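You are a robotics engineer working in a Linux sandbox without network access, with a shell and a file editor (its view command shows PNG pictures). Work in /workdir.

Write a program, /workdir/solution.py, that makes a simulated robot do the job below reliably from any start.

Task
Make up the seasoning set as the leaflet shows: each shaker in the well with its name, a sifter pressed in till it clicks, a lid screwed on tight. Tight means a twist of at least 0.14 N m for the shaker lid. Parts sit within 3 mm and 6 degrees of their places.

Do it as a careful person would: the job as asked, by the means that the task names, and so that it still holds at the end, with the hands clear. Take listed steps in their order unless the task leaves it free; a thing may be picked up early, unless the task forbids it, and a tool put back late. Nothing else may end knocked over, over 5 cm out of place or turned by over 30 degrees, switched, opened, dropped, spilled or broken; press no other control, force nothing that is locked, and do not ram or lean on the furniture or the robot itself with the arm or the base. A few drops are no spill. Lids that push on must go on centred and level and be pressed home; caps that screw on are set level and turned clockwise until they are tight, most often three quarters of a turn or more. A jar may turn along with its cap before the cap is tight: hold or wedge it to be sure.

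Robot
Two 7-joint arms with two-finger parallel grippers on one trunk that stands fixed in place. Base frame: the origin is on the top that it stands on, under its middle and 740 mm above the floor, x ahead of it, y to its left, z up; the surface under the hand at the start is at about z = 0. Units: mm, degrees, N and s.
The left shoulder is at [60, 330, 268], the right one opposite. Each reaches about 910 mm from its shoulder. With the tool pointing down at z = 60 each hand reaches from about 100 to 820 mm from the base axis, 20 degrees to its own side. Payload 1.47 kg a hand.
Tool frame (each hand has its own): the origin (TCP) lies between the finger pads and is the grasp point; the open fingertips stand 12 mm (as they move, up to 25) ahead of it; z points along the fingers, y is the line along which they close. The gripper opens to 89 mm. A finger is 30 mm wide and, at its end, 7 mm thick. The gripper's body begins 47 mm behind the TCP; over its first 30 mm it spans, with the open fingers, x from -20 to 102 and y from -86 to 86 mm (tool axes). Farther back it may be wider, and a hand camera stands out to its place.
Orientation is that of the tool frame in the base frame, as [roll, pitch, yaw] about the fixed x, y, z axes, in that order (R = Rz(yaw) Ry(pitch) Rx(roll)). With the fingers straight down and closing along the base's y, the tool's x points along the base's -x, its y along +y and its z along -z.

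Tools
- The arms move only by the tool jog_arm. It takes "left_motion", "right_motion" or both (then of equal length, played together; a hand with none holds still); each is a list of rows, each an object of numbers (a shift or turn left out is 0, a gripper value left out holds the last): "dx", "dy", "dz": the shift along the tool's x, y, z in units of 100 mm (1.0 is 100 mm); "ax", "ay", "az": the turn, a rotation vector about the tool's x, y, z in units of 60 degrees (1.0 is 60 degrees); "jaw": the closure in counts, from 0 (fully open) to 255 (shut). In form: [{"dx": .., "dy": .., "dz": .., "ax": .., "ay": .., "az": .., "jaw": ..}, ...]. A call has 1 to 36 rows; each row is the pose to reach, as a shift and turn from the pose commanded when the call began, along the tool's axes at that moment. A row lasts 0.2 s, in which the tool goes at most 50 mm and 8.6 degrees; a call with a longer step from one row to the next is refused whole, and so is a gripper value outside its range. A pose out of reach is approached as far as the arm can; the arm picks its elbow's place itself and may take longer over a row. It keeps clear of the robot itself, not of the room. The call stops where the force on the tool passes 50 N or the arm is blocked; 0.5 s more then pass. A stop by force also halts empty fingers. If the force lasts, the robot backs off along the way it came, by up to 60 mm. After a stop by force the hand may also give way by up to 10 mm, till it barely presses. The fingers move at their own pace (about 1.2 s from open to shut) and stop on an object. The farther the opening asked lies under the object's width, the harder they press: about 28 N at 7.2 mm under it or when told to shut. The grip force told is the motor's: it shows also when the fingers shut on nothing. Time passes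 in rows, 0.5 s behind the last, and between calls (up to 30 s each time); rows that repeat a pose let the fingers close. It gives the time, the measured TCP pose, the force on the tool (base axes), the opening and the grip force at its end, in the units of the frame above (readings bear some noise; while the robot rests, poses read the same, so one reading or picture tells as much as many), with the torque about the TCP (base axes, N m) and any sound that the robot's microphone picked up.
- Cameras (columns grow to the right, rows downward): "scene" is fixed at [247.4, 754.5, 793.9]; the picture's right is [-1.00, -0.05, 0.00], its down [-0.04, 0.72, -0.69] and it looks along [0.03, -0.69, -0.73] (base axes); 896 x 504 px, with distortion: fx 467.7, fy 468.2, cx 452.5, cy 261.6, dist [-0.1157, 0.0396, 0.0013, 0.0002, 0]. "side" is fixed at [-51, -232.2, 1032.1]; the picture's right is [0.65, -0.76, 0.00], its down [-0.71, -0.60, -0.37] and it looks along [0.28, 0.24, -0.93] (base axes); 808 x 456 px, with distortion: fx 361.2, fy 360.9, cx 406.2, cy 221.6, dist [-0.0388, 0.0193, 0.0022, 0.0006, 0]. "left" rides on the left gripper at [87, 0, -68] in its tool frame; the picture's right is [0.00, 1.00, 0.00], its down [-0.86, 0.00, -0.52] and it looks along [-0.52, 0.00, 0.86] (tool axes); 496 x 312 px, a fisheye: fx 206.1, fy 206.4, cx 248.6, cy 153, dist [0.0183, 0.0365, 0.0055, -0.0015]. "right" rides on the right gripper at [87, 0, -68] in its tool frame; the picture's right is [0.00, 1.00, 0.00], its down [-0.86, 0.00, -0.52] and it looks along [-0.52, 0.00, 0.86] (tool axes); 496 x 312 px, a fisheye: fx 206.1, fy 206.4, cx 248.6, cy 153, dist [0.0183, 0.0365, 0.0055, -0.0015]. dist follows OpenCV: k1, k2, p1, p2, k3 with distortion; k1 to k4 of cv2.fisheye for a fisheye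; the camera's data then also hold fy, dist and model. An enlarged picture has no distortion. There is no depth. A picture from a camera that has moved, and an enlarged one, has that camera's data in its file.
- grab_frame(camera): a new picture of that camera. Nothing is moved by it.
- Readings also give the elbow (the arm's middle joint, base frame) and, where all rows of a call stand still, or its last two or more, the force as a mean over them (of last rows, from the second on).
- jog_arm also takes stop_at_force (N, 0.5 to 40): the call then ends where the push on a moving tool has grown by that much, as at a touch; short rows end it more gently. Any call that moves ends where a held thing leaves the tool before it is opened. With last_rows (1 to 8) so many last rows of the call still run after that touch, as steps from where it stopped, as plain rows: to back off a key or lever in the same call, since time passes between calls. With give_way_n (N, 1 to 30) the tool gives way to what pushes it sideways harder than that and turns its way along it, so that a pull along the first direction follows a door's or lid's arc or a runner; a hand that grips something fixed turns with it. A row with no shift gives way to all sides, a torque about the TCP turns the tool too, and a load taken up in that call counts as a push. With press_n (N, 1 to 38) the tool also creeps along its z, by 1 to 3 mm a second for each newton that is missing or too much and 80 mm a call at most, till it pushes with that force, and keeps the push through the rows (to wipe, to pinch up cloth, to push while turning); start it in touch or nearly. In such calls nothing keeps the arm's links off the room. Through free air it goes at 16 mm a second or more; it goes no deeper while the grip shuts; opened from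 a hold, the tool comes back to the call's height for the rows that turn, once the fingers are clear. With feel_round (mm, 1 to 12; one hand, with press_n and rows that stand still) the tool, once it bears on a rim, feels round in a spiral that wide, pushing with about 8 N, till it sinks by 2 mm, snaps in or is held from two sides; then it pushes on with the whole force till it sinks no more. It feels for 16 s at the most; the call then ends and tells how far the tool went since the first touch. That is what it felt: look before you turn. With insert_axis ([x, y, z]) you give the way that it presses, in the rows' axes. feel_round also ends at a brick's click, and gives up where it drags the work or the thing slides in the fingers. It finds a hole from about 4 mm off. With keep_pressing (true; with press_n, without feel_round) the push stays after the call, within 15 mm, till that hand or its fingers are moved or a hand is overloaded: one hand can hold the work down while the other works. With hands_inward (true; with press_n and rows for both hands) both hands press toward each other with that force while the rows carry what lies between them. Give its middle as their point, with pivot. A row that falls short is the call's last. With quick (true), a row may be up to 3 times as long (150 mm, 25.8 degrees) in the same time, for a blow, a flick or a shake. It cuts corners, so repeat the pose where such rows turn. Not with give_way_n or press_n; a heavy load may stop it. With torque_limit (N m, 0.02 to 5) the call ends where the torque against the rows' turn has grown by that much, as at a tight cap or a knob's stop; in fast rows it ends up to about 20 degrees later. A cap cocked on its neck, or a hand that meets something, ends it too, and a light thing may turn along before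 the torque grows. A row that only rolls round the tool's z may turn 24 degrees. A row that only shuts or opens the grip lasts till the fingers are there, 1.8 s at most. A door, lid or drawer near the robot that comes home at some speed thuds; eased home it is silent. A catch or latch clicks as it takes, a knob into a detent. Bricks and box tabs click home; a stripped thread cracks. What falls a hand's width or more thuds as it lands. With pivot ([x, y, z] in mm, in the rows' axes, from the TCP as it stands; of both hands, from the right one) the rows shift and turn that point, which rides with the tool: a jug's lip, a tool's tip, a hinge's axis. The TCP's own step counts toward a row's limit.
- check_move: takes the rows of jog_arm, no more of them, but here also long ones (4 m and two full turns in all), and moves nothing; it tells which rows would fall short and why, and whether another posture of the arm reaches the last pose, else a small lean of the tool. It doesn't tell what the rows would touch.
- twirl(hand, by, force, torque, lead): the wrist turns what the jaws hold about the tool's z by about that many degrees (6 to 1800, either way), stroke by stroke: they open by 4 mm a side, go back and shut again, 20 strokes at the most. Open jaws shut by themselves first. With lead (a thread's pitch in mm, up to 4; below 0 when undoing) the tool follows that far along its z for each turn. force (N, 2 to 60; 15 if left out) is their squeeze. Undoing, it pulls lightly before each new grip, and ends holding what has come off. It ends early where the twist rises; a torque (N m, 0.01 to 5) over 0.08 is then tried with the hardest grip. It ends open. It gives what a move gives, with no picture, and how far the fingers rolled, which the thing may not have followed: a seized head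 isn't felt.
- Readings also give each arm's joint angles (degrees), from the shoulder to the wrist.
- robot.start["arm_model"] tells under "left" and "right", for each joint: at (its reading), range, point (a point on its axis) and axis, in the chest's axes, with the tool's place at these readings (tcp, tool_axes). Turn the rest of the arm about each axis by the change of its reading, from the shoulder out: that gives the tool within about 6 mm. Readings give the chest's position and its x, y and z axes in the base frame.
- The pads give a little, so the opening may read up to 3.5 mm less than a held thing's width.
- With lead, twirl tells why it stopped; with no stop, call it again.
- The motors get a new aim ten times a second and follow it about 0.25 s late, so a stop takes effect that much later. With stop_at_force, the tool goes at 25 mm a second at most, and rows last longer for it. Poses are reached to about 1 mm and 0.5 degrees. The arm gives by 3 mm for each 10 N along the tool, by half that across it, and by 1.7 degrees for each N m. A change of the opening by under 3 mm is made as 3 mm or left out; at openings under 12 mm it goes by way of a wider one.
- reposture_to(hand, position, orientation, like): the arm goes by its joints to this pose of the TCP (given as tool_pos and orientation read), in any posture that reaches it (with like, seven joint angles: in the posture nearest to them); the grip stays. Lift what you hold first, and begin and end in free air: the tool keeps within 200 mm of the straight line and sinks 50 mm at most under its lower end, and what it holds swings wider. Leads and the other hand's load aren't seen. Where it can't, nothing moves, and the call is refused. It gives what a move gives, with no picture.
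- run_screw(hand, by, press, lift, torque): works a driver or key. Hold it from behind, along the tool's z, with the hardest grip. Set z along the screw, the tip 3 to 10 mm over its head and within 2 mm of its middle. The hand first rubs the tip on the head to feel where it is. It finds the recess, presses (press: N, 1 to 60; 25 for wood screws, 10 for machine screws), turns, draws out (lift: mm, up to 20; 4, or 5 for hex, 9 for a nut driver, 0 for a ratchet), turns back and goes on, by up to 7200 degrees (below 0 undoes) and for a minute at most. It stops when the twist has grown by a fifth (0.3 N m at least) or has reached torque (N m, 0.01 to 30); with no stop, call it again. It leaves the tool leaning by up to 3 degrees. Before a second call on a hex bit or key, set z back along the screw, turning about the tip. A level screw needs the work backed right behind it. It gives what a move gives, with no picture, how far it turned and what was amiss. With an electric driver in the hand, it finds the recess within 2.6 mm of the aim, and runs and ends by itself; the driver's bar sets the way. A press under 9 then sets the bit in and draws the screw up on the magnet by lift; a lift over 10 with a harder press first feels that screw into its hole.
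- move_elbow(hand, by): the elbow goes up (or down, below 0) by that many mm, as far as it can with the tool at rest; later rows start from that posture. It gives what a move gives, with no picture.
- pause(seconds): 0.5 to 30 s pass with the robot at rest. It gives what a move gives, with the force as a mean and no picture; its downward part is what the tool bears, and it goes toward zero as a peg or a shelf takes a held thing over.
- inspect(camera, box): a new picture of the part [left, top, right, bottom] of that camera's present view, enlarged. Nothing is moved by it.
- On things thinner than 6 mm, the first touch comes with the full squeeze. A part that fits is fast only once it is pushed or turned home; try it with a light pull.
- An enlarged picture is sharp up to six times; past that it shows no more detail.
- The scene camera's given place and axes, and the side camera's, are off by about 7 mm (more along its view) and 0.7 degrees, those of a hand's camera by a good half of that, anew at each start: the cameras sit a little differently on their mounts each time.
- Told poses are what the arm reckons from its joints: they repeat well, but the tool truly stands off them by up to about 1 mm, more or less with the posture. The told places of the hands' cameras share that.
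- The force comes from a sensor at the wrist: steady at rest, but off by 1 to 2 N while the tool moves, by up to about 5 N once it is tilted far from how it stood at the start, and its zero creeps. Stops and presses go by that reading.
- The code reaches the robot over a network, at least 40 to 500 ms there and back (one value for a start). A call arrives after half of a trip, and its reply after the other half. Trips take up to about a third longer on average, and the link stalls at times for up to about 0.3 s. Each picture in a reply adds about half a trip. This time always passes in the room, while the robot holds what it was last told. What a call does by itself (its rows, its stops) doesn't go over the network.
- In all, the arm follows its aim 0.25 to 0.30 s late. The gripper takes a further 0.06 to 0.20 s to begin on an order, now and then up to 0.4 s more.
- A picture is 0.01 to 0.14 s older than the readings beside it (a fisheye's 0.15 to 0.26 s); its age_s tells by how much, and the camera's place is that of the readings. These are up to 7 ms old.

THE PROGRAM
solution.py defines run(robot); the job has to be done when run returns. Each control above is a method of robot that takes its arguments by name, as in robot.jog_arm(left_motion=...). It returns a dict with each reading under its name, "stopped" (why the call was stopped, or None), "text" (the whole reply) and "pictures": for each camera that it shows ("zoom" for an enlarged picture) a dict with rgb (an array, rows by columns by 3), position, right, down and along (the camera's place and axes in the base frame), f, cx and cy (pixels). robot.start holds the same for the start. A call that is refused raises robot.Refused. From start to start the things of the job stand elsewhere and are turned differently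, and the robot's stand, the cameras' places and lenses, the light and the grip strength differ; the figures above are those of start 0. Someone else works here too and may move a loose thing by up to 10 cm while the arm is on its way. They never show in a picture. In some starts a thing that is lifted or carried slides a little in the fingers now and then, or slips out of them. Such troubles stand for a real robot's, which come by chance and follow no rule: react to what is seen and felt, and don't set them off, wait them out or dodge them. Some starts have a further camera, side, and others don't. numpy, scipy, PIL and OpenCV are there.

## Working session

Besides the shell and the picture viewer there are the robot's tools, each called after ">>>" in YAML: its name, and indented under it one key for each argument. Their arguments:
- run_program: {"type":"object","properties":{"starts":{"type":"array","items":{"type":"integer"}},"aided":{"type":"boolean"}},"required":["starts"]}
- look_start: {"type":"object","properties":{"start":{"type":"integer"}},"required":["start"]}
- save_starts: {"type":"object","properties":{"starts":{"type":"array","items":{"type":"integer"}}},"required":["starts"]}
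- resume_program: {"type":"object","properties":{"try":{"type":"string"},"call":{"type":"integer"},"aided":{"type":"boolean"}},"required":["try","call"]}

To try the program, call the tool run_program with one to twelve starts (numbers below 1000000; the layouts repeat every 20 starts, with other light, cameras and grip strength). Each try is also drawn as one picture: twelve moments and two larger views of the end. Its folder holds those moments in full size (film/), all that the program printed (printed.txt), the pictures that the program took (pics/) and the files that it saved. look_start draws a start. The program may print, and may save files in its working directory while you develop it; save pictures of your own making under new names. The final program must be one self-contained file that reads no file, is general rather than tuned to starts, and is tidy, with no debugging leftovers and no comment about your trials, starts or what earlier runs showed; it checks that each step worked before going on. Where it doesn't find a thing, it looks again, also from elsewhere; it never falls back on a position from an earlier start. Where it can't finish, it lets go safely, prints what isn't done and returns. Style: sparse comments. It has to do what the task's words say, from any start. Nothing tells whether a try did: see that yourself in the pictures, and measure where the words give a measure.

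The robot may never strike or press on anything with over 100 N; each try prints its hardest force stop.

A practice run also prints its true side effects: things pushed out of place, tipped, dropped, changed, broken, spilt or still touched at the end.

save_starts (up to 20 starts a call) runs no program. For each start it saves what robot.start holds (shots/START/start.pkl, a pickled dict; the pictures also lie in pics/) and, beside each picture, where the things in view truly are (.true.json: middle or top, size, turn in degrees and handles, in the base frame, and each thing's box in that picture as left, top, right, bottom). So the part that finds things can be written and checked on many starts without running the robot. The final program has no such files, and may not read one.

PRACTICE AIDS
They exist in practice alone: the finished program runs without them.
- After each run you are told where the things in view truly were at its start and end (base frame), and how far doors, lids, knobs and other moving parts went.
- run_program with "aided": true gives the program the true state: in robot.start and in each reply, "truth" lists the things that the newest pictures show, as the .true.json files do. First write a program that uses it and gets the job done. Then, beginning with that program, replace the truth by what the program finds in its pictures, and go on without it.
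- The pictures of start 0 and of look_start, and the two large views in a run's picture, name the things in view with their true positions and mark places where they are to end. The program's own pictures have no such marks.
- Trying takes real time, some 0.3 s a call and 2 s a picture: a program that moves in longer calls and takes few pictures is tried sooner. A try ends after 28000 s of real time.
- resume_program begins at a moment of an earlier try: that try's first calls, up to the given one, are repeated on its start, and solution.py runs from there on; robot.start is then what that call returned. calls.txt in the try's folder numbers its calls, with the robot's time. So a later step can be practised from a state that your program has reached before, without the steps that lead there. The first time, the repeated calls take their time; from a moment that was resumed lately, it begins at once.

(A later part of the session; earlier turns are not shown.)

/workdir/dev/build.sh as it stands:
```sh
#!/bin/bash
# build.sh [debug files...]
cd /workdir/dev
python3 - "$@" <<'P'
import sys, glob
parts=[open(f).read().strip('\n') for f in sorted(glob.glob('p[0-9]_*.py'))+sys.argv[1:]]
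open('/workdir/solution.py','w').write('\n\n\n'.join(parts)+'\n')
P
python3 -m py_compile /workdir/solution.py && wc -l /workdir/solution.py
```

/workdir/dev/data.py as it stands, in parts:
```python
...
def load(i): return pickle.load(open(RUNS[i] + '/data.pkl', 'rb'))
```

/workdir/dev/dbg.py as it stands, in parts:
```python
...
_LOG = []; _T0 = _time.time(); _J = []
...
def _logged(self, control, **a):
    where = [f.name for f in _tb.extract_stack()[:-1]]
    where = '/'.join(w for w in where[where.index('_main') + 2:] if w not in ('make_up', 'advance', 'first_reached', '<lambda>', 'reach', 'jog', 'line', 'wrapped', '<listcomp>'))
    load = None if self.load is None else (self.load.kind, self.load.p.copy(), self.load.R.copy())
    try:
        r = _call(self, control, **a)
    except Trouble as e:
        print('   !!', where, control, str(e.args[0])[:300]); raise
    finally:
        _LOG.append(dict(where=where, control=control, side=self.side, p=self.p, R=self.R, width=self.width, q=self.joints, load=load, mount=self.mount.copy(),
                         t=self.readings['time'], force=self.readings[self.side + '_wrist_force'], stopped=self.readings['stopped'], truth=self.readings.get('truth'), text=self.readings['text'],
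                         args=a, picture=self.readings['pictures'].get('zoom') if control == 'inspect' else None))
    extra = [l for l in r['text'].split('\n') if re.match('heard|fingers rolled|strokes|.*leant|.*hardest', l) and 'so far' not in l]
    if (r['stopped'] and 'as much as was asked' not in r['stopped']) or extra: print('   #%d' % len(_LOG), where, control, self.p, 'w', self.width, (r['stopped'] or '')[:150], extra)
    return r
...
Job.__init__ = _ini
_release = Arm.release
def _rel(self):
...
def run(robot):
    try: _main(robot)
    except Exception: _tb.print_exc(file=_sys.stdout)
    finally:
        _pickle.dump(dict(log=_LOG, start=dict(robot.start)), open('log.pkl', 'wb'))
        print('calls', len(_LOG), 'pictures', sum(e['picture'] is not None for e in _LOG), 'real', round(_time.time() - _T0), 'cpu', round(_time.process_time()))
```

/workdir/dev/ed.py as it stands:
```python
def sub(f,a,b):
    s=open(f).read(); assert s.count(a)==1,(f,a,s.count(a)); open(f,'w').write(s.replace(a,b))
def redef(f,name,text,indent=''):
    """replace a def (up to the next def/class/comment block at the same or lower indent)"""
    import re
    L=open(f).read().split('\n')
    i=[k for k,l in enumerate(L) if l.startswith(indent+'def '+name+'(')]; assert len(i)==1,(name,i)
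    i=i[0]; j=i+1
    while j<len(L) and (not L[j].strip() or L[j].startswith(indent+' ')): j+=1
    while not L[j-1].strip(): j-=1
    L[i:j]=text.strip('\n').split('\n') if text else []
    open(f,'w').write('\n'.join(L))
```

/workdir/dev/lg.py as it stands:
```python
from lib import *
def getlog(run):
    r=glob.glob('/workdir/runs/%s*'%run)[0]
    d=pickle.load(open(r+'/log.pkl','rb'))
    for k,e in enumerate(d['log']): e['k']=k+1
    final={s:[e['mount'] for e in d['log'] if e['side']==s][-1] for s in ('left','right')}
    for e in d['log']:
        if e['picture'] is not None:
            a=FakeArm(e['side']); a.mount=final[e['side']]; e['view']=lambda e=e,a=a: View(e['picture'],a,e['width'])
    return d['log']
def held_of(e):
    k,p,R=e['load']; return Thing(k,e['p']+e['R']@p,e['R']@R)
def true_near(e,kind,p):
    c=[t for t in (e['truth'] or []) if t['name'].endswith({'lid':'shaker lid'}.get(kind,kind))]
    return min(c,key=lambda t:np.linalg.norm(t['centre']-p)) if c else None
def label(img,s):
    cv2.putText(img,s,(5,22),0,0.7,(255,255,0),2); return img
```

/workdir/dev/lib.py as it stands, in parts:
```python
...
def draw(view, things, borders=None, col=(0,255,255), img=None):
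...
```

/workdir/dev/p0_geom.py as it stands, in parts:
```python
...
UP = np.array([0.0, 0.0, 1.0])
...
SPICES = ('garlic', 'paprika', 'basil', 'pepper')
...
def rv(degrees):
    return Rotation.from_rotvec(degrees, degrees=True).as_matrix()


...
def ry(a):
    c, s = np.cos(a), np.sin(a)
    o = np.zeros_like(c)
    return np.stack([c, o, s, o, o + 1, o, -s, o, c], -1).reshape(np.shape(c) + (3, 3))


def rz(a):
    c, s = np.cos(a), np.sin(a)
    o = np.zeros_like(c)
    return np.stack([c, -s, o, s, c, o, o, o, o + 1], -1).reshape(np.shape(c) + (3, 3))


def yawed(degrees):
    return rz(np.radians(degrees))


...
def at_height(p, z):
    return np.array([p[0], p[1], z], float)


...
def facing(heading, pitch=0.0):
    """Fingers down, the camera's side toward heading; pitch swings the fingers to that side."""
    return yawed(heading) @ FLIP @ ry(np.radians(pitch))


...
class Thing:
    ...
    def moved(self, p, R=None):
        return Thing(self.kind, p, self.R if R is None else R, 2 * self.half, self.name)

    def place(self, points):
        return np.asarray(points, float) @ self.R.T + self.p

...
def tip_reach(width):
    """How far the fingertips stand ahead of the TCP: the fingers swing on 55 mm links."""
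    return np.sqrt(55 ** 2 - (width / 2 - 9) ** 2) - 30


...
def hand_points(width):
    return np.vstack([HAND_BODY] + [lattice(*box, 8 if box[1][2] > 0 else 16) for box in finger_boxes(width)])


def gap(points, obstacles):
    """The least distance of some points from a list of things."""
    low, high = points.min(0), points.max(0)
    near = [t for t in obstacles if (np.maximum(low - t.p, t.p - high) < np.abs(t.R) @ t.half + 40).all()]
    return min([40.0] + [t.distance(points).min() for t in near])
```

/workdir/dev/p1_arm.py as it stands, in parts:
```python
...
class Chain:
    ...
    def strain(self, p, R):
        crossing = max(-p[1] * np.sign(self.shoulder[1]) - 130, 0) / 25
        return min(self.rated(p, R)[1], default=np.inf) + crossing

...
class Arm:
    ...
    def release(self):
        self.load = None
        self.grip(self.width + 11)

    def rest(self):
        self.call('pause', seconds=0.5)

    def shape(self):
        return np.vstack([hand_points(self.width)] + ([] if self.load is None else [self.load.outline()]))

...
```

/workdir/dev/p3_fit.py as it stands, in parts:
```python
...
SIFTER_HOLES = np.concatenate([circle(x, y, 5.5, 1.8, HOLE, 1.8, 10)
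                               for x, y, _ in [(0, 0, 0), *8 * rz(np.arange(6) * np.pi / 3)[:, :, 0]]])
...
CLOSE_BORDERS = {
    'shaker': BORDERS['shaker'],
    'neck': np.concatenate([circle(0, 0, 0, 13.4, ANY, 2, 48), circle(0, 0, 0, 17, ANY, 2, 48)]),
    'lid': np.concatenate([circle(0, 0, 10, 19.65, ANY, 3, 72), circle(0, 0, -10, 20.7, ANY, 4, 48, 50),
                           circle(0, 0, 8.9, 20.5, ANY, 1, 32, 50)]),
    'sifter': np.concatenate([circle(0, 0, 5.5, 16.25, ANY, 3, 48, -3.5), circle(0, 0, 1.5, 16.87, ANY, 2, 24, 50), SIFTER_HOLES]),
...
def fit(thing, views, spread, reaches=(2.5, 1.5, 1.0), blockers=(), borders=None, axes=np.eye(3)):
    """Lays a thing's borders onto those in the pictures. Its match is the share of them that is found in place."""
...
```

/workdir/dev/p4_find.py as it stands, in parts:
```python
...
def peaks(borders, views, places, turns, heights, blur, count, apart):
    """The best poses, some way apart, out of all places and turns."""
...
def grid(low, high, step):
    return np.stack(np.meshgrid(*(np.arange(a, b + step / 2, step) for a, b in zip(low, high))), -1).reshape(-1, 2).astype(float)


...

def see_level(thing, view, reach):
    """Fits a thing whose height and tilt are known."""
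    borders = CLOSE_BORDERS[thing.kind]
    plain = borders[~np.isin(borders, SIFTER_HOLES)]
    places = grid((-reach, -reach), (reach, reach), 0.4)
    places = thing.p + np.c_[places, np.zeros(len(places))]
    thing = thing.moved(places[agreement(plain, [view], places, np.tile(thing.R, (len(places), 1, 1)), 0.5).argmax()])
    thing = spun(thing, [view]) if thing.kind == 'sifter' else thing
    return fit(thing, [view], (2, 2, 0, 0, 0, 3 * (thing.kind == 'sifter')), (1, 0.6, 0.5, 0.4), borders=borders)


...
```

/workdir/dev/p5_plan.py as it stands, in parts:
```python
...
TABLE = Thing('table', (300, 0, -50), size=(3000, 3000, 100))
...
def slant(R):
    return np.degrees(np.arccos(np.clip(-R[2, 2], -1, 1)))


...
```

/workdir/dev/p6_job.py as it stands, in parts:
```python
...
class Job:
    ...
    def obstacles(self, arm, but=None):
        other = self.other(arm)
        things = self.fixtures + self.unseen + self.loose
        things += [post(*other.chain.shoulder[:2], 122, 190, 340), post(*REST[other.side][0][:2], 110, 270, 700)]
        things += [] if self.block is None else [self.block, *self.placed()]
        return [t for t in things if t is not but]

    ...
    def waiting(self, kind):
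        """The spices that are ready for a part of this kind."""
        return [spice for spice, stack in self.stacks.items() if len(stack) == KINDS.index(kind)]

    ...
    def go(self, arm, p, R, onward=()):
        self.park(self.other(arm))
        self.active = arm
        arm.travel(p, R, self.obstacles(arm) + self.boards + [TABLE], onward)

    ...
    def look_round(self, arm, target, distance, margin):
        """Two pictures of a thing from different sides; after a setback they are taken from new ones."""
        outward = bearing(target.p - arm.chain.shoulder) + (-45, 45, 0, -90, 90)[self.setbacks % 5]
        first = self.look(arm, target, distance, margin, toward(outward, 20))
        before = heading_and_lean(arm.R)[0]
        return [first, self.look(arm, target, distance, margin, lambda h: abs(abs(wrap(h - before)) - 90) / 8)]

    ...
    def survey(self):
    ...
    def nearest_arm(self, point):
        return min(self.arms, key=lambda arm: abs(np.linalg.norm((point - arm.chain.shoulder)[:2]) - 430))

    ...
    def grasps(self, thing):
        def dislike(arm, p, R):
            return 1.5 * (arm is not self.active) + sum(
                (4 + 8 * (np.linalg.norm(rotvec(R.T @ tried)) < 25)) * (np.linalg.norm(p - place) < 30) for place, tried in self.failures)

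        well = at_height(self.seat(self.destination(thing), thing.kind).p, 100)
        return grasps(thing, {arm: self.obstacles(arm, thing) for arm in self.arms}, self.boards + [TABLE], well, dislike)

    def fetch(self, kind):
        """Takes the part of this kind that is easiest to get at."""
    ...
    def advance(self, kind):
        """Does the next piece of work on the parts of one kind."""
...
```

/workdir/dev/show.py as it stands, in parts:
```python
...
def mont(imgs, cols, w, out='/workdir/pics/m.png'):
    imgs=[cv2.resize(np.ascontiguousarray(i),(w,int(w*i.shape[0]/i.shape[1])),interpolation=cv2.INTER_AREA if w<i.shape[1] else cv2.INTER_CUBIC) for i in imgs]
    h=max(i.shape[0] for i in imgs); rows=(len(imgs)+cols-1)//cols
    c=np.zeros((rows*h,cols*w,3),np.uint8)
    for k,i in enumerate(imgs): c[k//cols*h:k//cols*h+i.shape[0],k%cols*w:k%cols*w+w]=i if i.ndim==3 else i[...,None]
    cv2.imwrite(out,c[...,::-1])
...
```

```bash
cd /workdir/dev && cat > offjob.py <<'E'
from lg import *
exec(compile(open('/workdir/dev/p6_job.py').read(),'p6_job.py','exec'))
class FakeRobot:
    class Refused(Exception): pass
    def __init__(s,run): s.start=pickle.load(open(glob.glob('/workdir/runs/%s*'%run)[0]+'/log.pkl','rb'))['start']
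def job_of(run,block,leaflet,boards=(),shakers=4):
    j=Job(FakeRobot(run)); j.block=Thing('block',(*block[:2],15),yawed(block[2])); j.wells={s:k for k,s in enumerate(SPICES)}
    l=Thing('leaflet',(*leaflet[:2],132.3),yawed(leaflet[2])@rv([-27,0,0])); b=yawed(l.yaw)
    j.unseen=[l,Thing('wall', l.p + b @ (0, 200, 0), b, (2000, 200, 2000))]
    j.boards=[Thing(k,(x,y,5),yawed(a)) for k,x,y,a in boards]
    for s in SPICES[:shakers]: j.stacks[s]=['shaker']
    return j
E
cat > t1.py <<'E'
from offjob import *
j=job_of('017_start13',(259.7,153.8,-93.5),(486.6,225,-83.2))
t=Thing('sifter',(392.3,279,5.5),yawed(7)); j.loose=[t]
t0=time.time(); print(next(j.grasps(t),None),time.time()-t0)
for arm in j.arms:
  for h in (172,187,202,7):
    R=facing(h); p=t.p+UP*(tip_reach(34)-4+3.5)
    for op in (43,):
        H=hand_points(op)@R.T
        print(arm.side,h,[(o.kind,round(gap(H+p,[o]),1)) for o in j.obstacles(arm,t) if gap(H+p,[o])<20],arm.chain.strain(p,R),arm.chain.strain(p+65*UP,R))
E
python3 t1.py; cut -c1-200 ../runs/017_start14/printed.txt | head -90 | grep -v "felt down"
```

```text
(np.float64(27.677372875915534), Grasp(arm=<lib.Arm object at 0x7f0c21c27770>, load=<lib.Thing object at 0x7f0c182f00d0>, opening=np.float64(54.0))) 7.292048692703247
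left 172 [('leaflet', np.float64(-1.1)), ('shaker', np.float64(-5.6))] 1.4405785176807164 1.7869826979653005
left 187 [('leaflet', np.float64(4.9)), ('shaker', np.float64(-5.6))] 0.7459544497365685 0.5968801416986057
left 202 [('leaflet', np.float64(-1.2)), ('shaker', np.float64(-5.6)), ('shaker', np.float64(13.4))] 0.331419309872021 0.03387775190239548
left 7 [('leaflet', np.float64(-1.7))] 0.027491979960906417 0.00017268881624896796
right 172 [('leaflet', np.float64(-1.1)), ('shaker', np.float64(-5.6))] 5.960687798893149 5.9607575918553914
right 187 [('leaflet', np.float64(4.9)), ('shaker', np.float64(-5.6))] 5.960244903127741 5.96026975770161
right 202 [('leaflet', np.float64(-1.2)), ('shaker', np.float64(-5.6)), ('shaker', np.float64(13.4))] 5.960687798893149 5.9607575918553914
right 7 [('leaflet', np.float64(-1.7))] 5.960244903127741 5.96026975770161
#101 t140 cpu19.1 survey: {'garlic': 0, 'paprika': 1, 'basil': 2, 'pepper': 3} [-1.1 -0.7 -2.3  0.3 -0.2  0.1] [-3.8  1.1  6.6 -0.2 -0.1 -0. ]
  block [312.5 104.   15. ] tilt 0.0 yaw -83.8 s0.00 m0.94
  leaflet [538.7  95.7 132.3] tilt 27.0 yaw -88.8 s0.85 m0.43
  shaker board [313.5 405.6   5. ] tilt 0.0 yaw 1.4 s1.89 m0.52
  lid board [ 325.7 -214.1    5. ] tilt 0.0 yaw 0.3 s1.42 m0.48
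  shaker [280.9 422.6  46.5] tilt 0.3 yaw 22.6 s1.81 m0.72
  shaker [268.6 358.5  46.6] tilt 0.2 yaw -2.8 s1.55 m0.64
  shaker [423.8 389.1  43.5] tilt 20.6 yaw 49.6 s1.20 m0.65
  shaker [387.9 463.5  46.4] tilt 0.4 yaw -1.8 s0.98 m0.48
  lid [ 421.3 -328.1   17.1] tilt 21.6 yaw -0.6 s0.77 m0.77
  sifter [ 253.6 -142.8   16.3] tilt 0.9 yaw 30.1 s0.69 m0.69
  lid [ 313.5 -118.3   20.8] tilt 2.4 yaw 0.7 s0.67 m0.67
  lid [ 229.9 -293.6   20.1] tilt 2.4 yaw -0.1 s0.67 m0.67
  sifter [ 253.8 -214.8   16.2] tilt 0.7 yaw 30.6 s0.67 m0.67
  lid [ 435.1 -208.    20.8] tilt 4.5 yaw -0.3 s0.66 m0.66
  sifter [ 368.1 -211.2   16.6] tilt 1.1 yaw 37.7 s0.65 m0.65
  sifter [ 290.5 -287.7   16.2] tilt 1.7 yaw 27.7 s0.56 m0.56
#112 t167 cpu1.0 examine: left garlic [387.4 463.9  45.9] tilt 0.0 yaw -1.1 s1.13 m0.86 | truth garlic shaker d=[-0.6 -0.1 -0.1] tilt 0 yaw -91.0
#120 t183 cpu0.0 take: left p [387.5 463.3  67.6] head -1 slant 0 w 42.0 load [ 0.  -0.  21.5] lean [0. 0.]
#127 t194 cpu0.4 gauge_load: load [-0.5  0.4 23.1] lean [-0.  -0.2] | truth garlic shaker d=[-0.5  0.6  0.9] tilt 0 yaw 96.0
#128 t194 cpu0.1 gauge_seat: garlic [312.2 218.   46. ] head -174
#146 t223 cpu0.7 examine: left basil [423.7 389.4  43.1] tilt 20.9 yaw 50.1 s0.99 m0.85 | truth basil shaker d=[-0.3  0.4  0.1] tilt 21 yaw -44.0
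#154 t238 cpu0.0 take: left p [431.5 389.7  62.6] head 48 slant 21 w 42.0 load [-0.3  0.  21. ] lean [0. 0.]
#162 t248 cpu0.4 gauge_load: load [-0.1 -0.3 20.6] lean [-0.1  0.1] | truth basil shaker d=[0.3 0.9 0.8] tilt 0 yaw -84.0
#163 t248 cpu0.1 gauge_seat: basil [328.4  69.5  46. ] head 6
#179 t274 cpu0.9 examine: left paprika [280.8 422.6  46.1] tilt 0.0 yaw 22.7 s1.21 m0.93 | truth paprika shaker d=[-0.2 -0.4  0.1] tilt 0 yaw 113.0
#187 t290 cpu0.0 take: left p [280.6 422.8  67.7] head -67 slant 0 w 42.0 load [ 0.1 -0.  21.7] lean [0. 0.]
#195 t302 cpu0.4 gauge_load: load [ 0.6 -0.5 21. ] lean [ 0.1 -0.1] | truth paprika shaker d=[-0.   0.3  0.2] tilt 0 yaw -174.0
#196 t302 cpu0.1 gauge_seat: paprika [320.4 144.1  46. ] head 6
#211 t328 cpu0.8 examine: left pepper [268.5 358.4  46.4] tilt 0.0 yaw 87.6 s1.19 m0.92 | truth pepper shaker d=[0.5 0.4 0.4] tilt 0 yaw -92.0
#221 t346 cpu0.0 take: left p [268.9 358.6  67.5] head -92 slant 0 w 42.0 load [ 0.2  0.  21.2] lean [0. 0.]
#229 t358 cpu0.3 gauge_load: load [-0.2  0.4 20.8] lean [ 0.  -0.1] | truth pepper shaker d=[0.5 0.6 0.7] tilt 0 yaw -174.0
#230 t358 cpu0.1 gauge_seat: pepper [336.3  -5.   46. ] head -174
#247 t387 cpu0.3 examine: left sifter [ 253.5 -141.8   16.1] tilt 0.0 yaw 30.0 s0.98 m0.98 | truth sifter d=[0.5 1.2 0.1] tilt 0 yaw 90.0
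#256 t404 cpu0.0 take: left p [ 253.3 -142.5   40.6] head 30 slant 0 w 33.7 load [ 0.2  0.  24.3] lean [0. 0.]
#264 t418 cpu0.4 gauge_load: load [-0.7  0.4 23.8] lean [0.2 0.1] | truth sifter d=[0.5 0.3 0.3] tilt 0 yaw -114.0
#265 t418 cpu0.1 gauge_seat: garlic [312.4 217.9  80.5] head -174
   #281 press_sifter jog_arm [313.5 217.6 110.4] w 0.0  ['heard: snap']
#295 t464 cpu0.3 examine: right sifter [ 368.2 -212.5   15.4] tilt 0.0 yaw 37.6 s0.90 m0.89 | truth sifter d=[ 1.2 -0.5 -0.6] tilt 0 yaw -143.0
the fingers did not get round the sifter
#311 t491 cpu0.7 seek: sifter [ 368.2 -212.5   15.4]
  sifter [ 290.5 -287.7   16.2] tilt 1.7 yaw 27.7 s0.56 m0.56
  sifter [ 369.1 -145.    16.1] tilt 0.6 yaw 14.7 s0.76 m0.76
#318 t504 cpu0.3 examine: right sifter [ 369.1 -145.7   15.2] tilt 0.0 yaw 14.9 s0.86 m0.86 | truth sifter d=[ 0.1 -0.7 -0.8] tilt 0 yaw -165.0
#325 t515 cpu0.0 take: right p [ 369.2 -145.9   39.7] head 165 slant 0 w 33.7 load [ 0.  -0.  24.1] lean [0. 0.]
#333 t528 cpu0.4 gauge_load: load [ 0.4  0.4 23.9] lean [-0.   0.3] | truth sifter d=[0.2 0.1 0.5] tilt 0 yaw 36.0
#334 t528 cpu0.1 gauge_seat: paprika [321.3 143.1  80.5] head 6
   #351 press_sifter jog_arm [321.8 144.4 112.3] w 0.0  ['heard: snap']
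#362 t571 cpu0.2 examine: right sifter [ 253.8 -215.1   15. ] tilt 0.0 yaw 30.3 s0.88 m0.87 | truth sifter d=[ 0.8 -0.1 -1. ] tilt 0 yaw 90.0
#371 t586 cpu0.0 take: right p [ 253.4 -215.3   39.4] head 60 slant 0 w 33.7 load [ 0.2  0.  24.2] lean [0. 0.]
#378 t596 cpu0.4 gauge_load: load [ 1.2 -1.5 23.9] lean [-0.4  0.2] | truth sifter d=[-0.6 -0.6  0.3] tilt 1 yaw -144.0
#379 t596 cpu0.1 gauge_seat: basil [328.4  67.1  80.5] head -174
   #398 press_sifter jog_arm [329.1  68.7 112. ] w 0.0  ['heard: snap']
#409 t640 cpu0.3 examine: right sifter [ 289.9 -288.1   14.8] tilt 0.0 yaw 27.6 s0.92 m0.91 | truth sifter d=[ 0.9 -0.1 -1.2] tilt 0 yaw -93.0
#418 t654 cpu0.0 take: right p [ 289.9 -288.6   39. ] head 13 slant 0 w 32.5 load [ 0.3 -0.  24. ] lean [0. 0.]
#424 t662 cpu0.4 gauge_load: load [ 0.5  0.4 23.6] lean [0.2 0.4] | truth sifter d=[ 0.8 -0.2  0. ] tilt 0 yaw -99.0
#425 t662 cpu0.1 gauge_seat: pepper [337.5  -5.6  80.5] head 6
   #441 press_sifter jog_arm [338.1  -4.8 111.5] w 0.0  ['heard: snap']
#459 t715 cpu0.4 examine: left lid [ 313.3 -118.4   20.1] tilt 0.0 yaw -4.5 s0.89 m0.89 | truth shaker lid d=[0.3 0.6 0.1] tilt 0 yaw 96.0
#468 t734 cpu0.0 take: left p [ 313.4 -117.5   39.4] head -154 slant 0 w 41.1 load [ 0.  -0.  19.2] lean [0. 0.]
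#475 t745 cpu0.6 gauge_load: load [ 0.7 -0.5 19.2] lean [0.  0.2] | truth shaker lid d=[-0.   0.7  0.3] tilt 0 yaw -103.0
the place for the garlic lid was not where it had been
#487 t761 cpu0.8 gauge_load: load [ 1.1 -0.1 18.9] lean [-0.   0.1] | truth shaker lid d=[-0.5  0.8  0.7] tilt 0 yaw -104.0
the place for the garlic lid was not where it had been
#499 t780 cpu0.9 gauge_load: load [ 0.7 -0.3 19.3] lean [-0.1  0.2] | truth shaker lid d=[-0.3  0.8  0. ] tilt 0 yaw -103.0
the place for the garlic lid was not where it had been
#511 t797 cpu0.7 gauge_load: load [ 1.  -0.5 19.3] lean [-0.1  0.1] | truth shaker lid d=[-0.3  0.6 -0. ] tilt 0 yaw -100.0
the place for the garlic lid was not where it had been
#526 t821 cpu0.4 put_down: lid [184.9  15.   10. ] tilt 0.0 yaw 1.0 s0.00 m0.00 slant 0
#532 t833 cpu0.3 examine: left lid [185.2  16.1  10. ] tilt 0.0 yaw -1.9 s0.92 m0.92 | truth shaker lid d=[ 0.2  1.1 -0. ] tilt 0 yaw 104.0
#540 t848 cpu0.0 take: left p [185.6  16.7  29.9] head 148 slant 0 w 40.8 load [ 0.2 -0.  19.8] lean [0. 0.]
#546 t858 cpu0.8 gauge_load: load [-0.2 -0.1 19.6] lean [-0.  0.] | truth shaker lid d=[-0.8  0.9  0.8] tilt 0 yaw -39.0
the place for the garlic lid was not where it had been
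#558 t875 cpu0.7 gauge_load: load [-0.1 -0.5 19.7] lean [ 0.1 -0.1] | truth shaker lid d=[-0.2  0.3  0. ] tilt 0 yaw -39.0
the place for the garlic lid was not where it had been
#570 t891 cpu0.8 gauge_load: load [-0.3 -0.5 19.8] lean [0.  0.1] | truth shaker lid d=[-0.9  0.6 -0.1] tilt 0 yaw -39.0
the place for the garlic lid was not where it had been
#582 t909 cpu0.8 gauge_load: load [-0.2 -0.2 19.7] lean [0.1 0.1] | truth shaker lid d=[-0.7  0.5  0.2] tilt 0 yaw -39.0
the place for the garlic lid was not where it had been
#597 t934 cpu0.4 put_down: lid [185.2  14.8  10. ] tilt 0.0 yaw 89.3 s0.00 m0.00 slant 0
#604 t948 cpu0.2 examine: left lid [185.2  15.   10.3] tilt 0.0 yaw 0.5 s0.92 m0.91 | truth shaker lid d=[ 0.2 -0.   0.3] tilt 0 yaw -165.0
#612 t964 cpu0.0 take: left p [185.7  14.8  28.8] head 76 slant 0 w 42.0 load [ 0.3 -0.  18.4] lean [0. 0.]
```

```bash
cd /workdir/dev && cat > t1.py <<'E'
from lg import *
ims=[]
for run in ('017_start14','017_start0','017_start3','017_start13'):
    L=getlog(run); n=0
    for e in L:
        if e['picture'] is None or e['load'] is None: continue
        kind=e['load'][0]
        if 'gauge_seat/picture' in e['where'] and kind!='shaker':
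            v=e['view'](); aim=held_of(e).p+50*e['R'][:,0]
            s=see_level(Thing('neck',at_height(aim,82)) if kind=='sifter' else Thing('sifter',at_height(aim,80.5)),v,8)
            print(run,e['k'],e['side'],s.kind,s.p,'%.2f'%s.match,true_near(e,'shaker',s.p)['centre'])
            if kind=='lid':
                n+=1
                if n<3: ims.append(label(draw(v,[s],CLOSE_BORDERS[s.kind]),'%s %.2f'%(run[9:],s.match)))
                if n>4: break
mont(ims[:8],4,480)
E
python3 t1.py
```

```text
017_start14 265 left neck [312.37 217.94  82.  ] 0.67 [312.0, 218.0, 46.0]
017_start14 334 right neck [321.29 143.12  82.  ] 0.69 [321.0, 143.0, 46.0]
017_start14 379 right neck [328.44  67.12  82.  ] 0.65 [329.0, 68.0, 46.0]
017_start14 425 right neck [337.47  -5.59  82.  ] 0.66 [337.0, -6.0, 46.0]
017_start14 476 left sifter [308.63 215.77  80.5 ] 0.15 [313.0, 217.0, 46.0]
017_start14 488 left sifter [307.38 215.23  80.5 ] 0.13 [313.0, 217.0, 46.0]
017_start14 500 left sifter [307.09 215.08  80.5 ] 0.17 [313.0, 217.0, 46.0]
017_start14 512 left sifter [308.23 214.74  80.5 ] 0.13 [313.0, 217.0, 46.0]
017_start14 547 left sifter [308.45 215.19  80.5 ] 0.16 [313.0, 217.0, 46.0]
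017_start0 452 left neck [329.51 190.17  82.  ] 0.60 [330.0, 189.0, 46.0]
017_start0 501 left neck [322.45 115.47  82.  ] 0.72 [323.0, 115.0, 46.0]
017_start0 553 right neck [316.95  38.    82.  ] 0.56 [316.0, 40.0, 46.0]
017_start0 616 right neck [309.96 -36.38  82.  ] 0.62 [309.0, -35.0, 46.0]
017_start0 653 right sifter [330.92 187.67  80.5 ] 0.78 [330.0, 189.0, 46.0]
017_start0 681 right sifter [324.24 112.74  80.5 ] 0.72 [323.0, 114.0, 46.0]
017_start0 710 right sifter [317.43  38.27  80.5 ] 0.73 [317.0, 40.0, 46.0]
017_start0 768 right sifter [310.3  -36.18  80.5 ] 0.76 [310.0, -35.0, 46.0]
017_start3 262 left neck [299.63 214.87  82.  ] 0.66 [300.0, 216.0, 46.0]
017_start3 353 left neck [307.21 140.86  82.  ] 0.63 [308.0, 141.0, 46.0]
017_start3 399 right neck [315.67  68.03  82.  ] 0.64 [316.0, 66.0, 46.0]
017_start3 437 right neck [323.22  -6.58  82.  ] 0.69 [324.0, -8.0, 46.0]
017_start3 476 right sifter [301.2  216.86  80.5 ] 0.75 [301.0, 215.0, 46.0]
017_start3 512 right sifter [308.45 142.47  80.5 ] 0.70 [308.0, 141.0, 46.0]
017_start3 545 right sifter [316.16  68.14  80.5 ] 0.74 [316.0, 67.0, 46.0]
017_start3 611 right sifter [324.08  -6.11  80.5 ] 0.71 [324.0, -8.0, 46.0]
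017_start13 382 left neck [277.7  267.51  82.  ] 0.64 [277.0, 267.0, 46.0]
017_start13 426 left neck [274.17 191.85  82.  ] 0.67 [273.0, 191.0, 46.0]
017_start13 856 left sifter [277.82 267.19  80.5 ] 0.79 [277.0, 267.0, 46.0]
017_start13 890 right sifter [275.13 190.32  80.5 ] 0.71 [274.0, 191.0, 46.0]
```

View /workdir/pics/m.png

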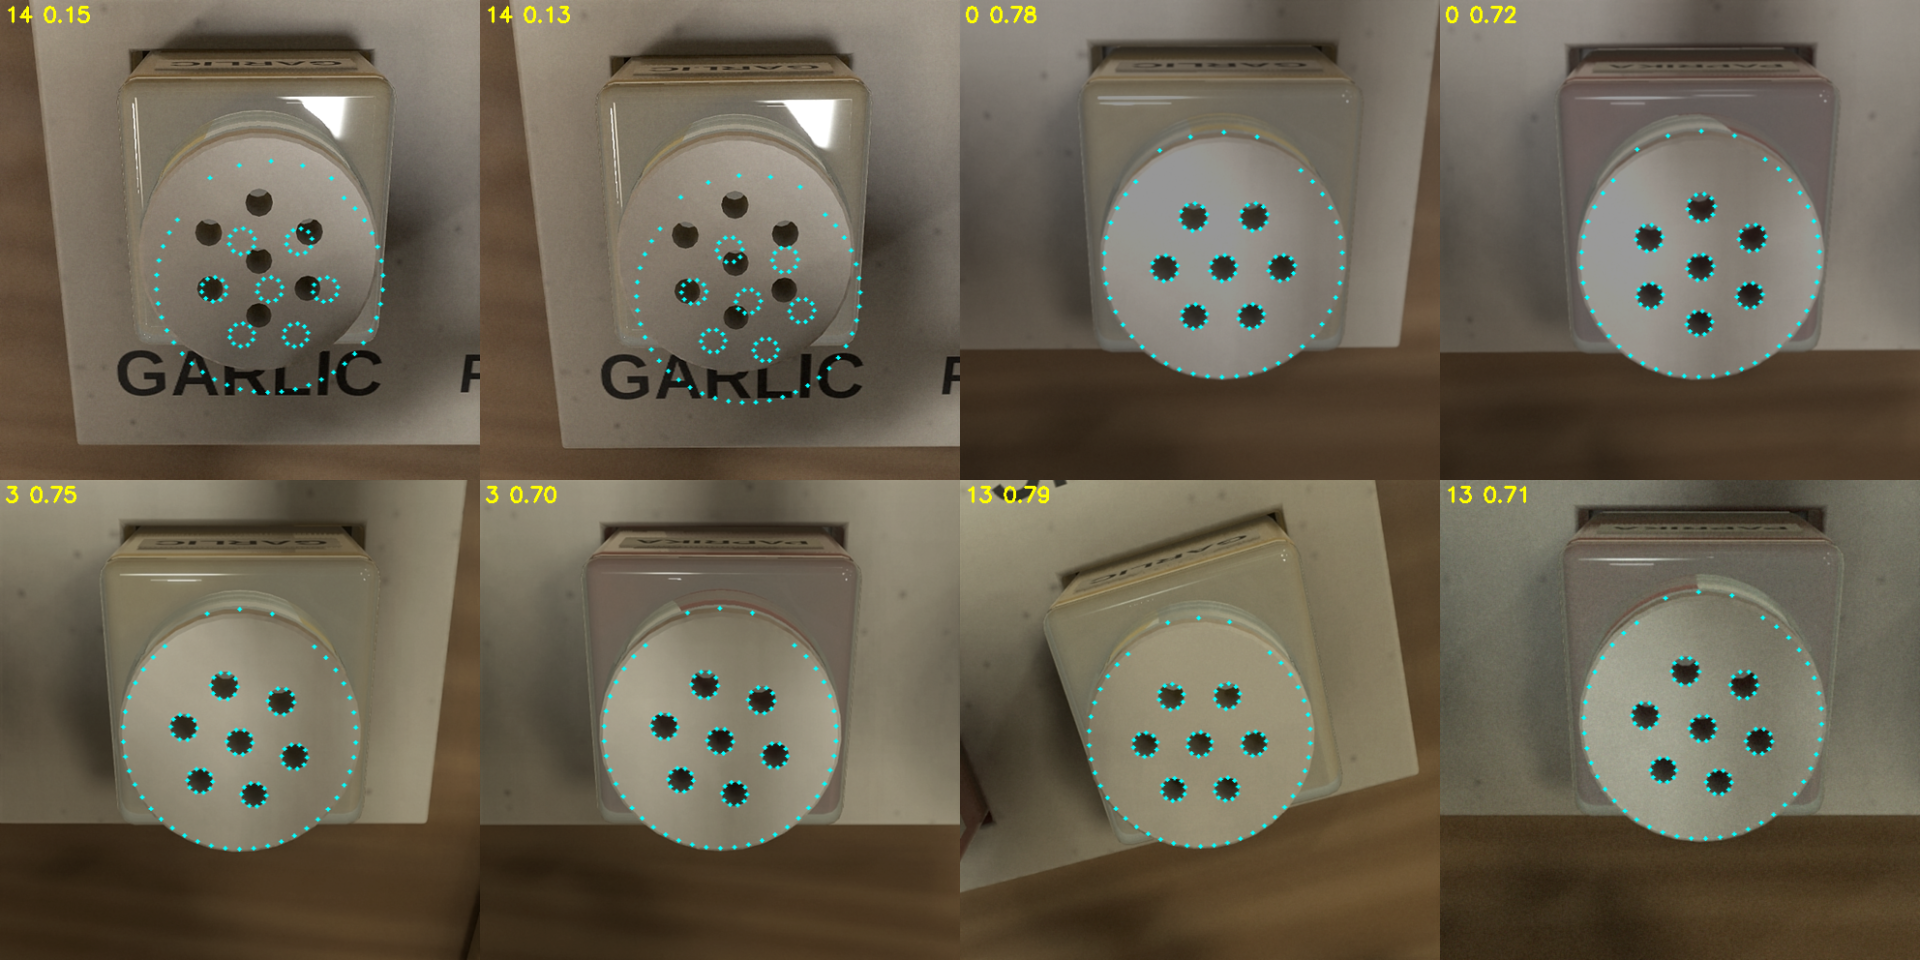

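```bash
cd /workdir/dev && cat > e1.py <<'E'
from ed import *
f='p4_find.py'
redef(f,'see_level','''
def see_level(thing, view, reach):
    """Fits a thing whose height and tilt are known."""
    borders, holes = CLOSE_BORDERS[thing.kind], thing.kind == 'sifter'
    places = thing.p[:2] + grid((-reach, -reach), (reach, reach), 0.8 if holes else 0.4)
    turns = thing.R @ rz(np.radians(np.arange(0, 60 if holes else 1, 6)))
    starts = peaks(SIFTER_HOLES if holes else borders, [view], places, turns, [thing.p[2]] * len(turns), 1.2 if holes else 0.5, 4, 1.5)
    return max((fit(thing.moved(*start), [view], (2, 2, 0, 0, 0, 4 * holes), (1, 0.6, 0.5, 0.4), borders=borders) for start in starts),
               key=lambda t: t.match)
''')
sub('dbg.py',"_release = Arm.release","""_STATES = []
def _plain(t): return None if t is None else (t.kind, t.p.copy(), t.R.copy(), 2 * t.half, t.name)
_advance = Job.advance
def _adv(self, kind):
    _STATES.append(dict(k=len(_LOG), kind=kind, block=_plain(self.block), wells=self.wells, stacks={s: list(v) for s, v in self.stacks.items()}, failures=list(self.failures),
                        setbacks=self.setbacks, **{n: [_plain(t) for t in getattr(self, n)] for n in ('loose', 'boards', 'unseen')},
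                        readings={k: v for k, v in self.left.readings.items() if k.startswith(('left', 'right'))}, loads=[_plain(a.load) for a in self.arms], mounts=[a.mount.copy() for a in self.arms]))
    if _time.time() - _T0 > _LIMIT: raise SystemError('real time limit')
    return _advance(self, kind)
_LIMIT = 1500
Job.advance = _adv
_release = Arm.release""")
sub('dbg.py',"dict(log=_LOG, ","dict(log=_LOG, states=_STATES, ")
sub('dbg.py',"'wrapped', ","'wrapped', '_adv', '_fl', '_logged', ")
E
python3 e1.py && python3 t1.py | grep sifter && cat > x_drop.py <<'E'
_loads = loads
def _main(robot):
    global loads
    job = Job(robot); job.survey()
    for _ in range(20):
        if not job.waiting('shaker'): break
        try: job.advance('shaker')
        except Trouble as t:
            print(t.args[0]); job.setbacks += 1
            if isinstance(t, Slipped): job.lost = t.args[1].p
    rng = np.random.default_rng(int(abs(job.block.p[0] * 100)))
    job.destination = lambda thing: 'basil'
    known = [t.p for t in job.loose]
    for n in range(8):
        kind = ('sifter', 'lid')[n % 2]
        try:
            want = (115, 115, 110, 90, 20, 25, 115, 110)[n]
            swing = min(50, want)
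            if want < 30: swing = 0
            loads = lambda k: [(c, l) for c, l in _loads(k) if abs(slant(l.R) - swing) < 1 and (not swing or l.R[0, 2] * ry(np.radians(50))[0, 2] < 0)]
            before = list(job.loose)
            job.fetch(kind)
            arm = next(a for a in job.arms if a.load is not None)
            for _ in range(40):
                side = rng.choice([-30, -60, -90, 70]) if want > 30 else rng.choice([-30, -35, 30])
                p = at_height(job.block.place([rng.uniform(-190, 190), side, 0]), rng.uniform(105, 120))
                R = max((facing(h, s * min(want - swing, 65)) for s in (1, -1) for h in [rng.uniform(-180, 180)]), key=lambda R: -(R @ arm.load.R)[2, 2])
                tcp = p - R @ arm.load.p
                if gap(arm.shape() @ R.T + tcp, job.obstacles(arm) + [TABLE]) < 8 or arm.chain.strain(tcp, R) > 6: continue
                try: job.go(arm, tcp, R); break
                except Slipped: raise
                except Trouble as t: print(t)
            at = arm.held; arm.release(); arm.rest(); arm.rest()
            print('DROP', kind, at.p, at.tilt)
            area = Thing('area', at_height(at.p, 20), size=(230, 230, 2))
            n0 = len(_LOG); job.look_round(job.nearest_arm(area.p), area, 330, 20)
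            th = [t for e in _LOG[n0:] if e['picture'] is not None for t in e['truth'] if t['name'].endswith(kind)]
            th = [t for t in th if min(np.linalg.norm(t['centre'] - q) for q in known) > 12]
            if not th: print('NOT SEEN'); continue
            t = min(th, key=lambda t: np.linalg.norm(t['centre'] - at.p)); print('LANDED', t)
            known.append(np.array(t['centre']))
            thing = Thing('lid', t['centre'], size=(42, 42, 42))
            job.look_round(job.nearest_arm(thing.p), thing, 215, 14)
            _LOG[-1]['target'] = t
            job.fixtures.append(thing)
        except Trouble as t:
            print(t.args[0]); job.setbacks += 1
            for a in job.arms:
                if a.load is not None: a.release()
E
./build.sh dbg.py x_drop.py
```

```text
017_start14 476 left sifter [312.59 217.78  80.5 ] 0.76 [313.0, 217.0, 46.0]
017_start14 488 left sifter [312.81 217.64  80.5 ] 0.75 [313.0, 217.0, 46.0]
017_start14 500 left sifter [312.72 217.59  80.5 ] 0.80 [313.0, 217.0, 46.0]
017_start14 512 left sifter [312.69 217.76  80.5 ] 0.78 [313.0, 217.0, 46.0]
017_start14 547 left sifter [312.63 217.69  80.5 ] 0.74 [313.0, 217.0, 46.0]
017_start0 653 right sifter [330.92 187.67  80.5 ] 0.78 [330.0, 189.0, 46.0]
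017_start0 681 right sifter [324.24 112.74  80.5 ] 0.72 [323.0, 114.0, 46.0]
017_start0 710 right sifter [317.42  38.27  80.5 ] 0.73 [317.0, 40.0, 46.0]
017_start0 768 right sifter [310.3  -36.18  80.5 ] 0.76 [310.0, -35.0, 46.0]
017_start3 476 right sifter [301.2  216.86  80.5 ] 0.75 [301.0, 215.0, 46.0]
017_start3 512 right sifter [308.45 142.47  80.5 ] 0.70 [308.0, 141.0, 46.0]
017_start3 545 right sifter [316.16  68.13  80.5 ] 0.74 [316.0, 67.0, 46.0]
017_start3 611 right sifter [324.08  -6.11  80.5 ] 0.72 [324.0, -8.0, 46.0]
017_start13 856 left sifter [277.82 267.19  80.5 ] 0.79 [277.0, 267.0, 46.0]
017_start13 890 right sifter [275.13 190.32  80.5 ] 0.72 [274.0, 191.0, 46.0]
1596 /workdir/solution.py
```

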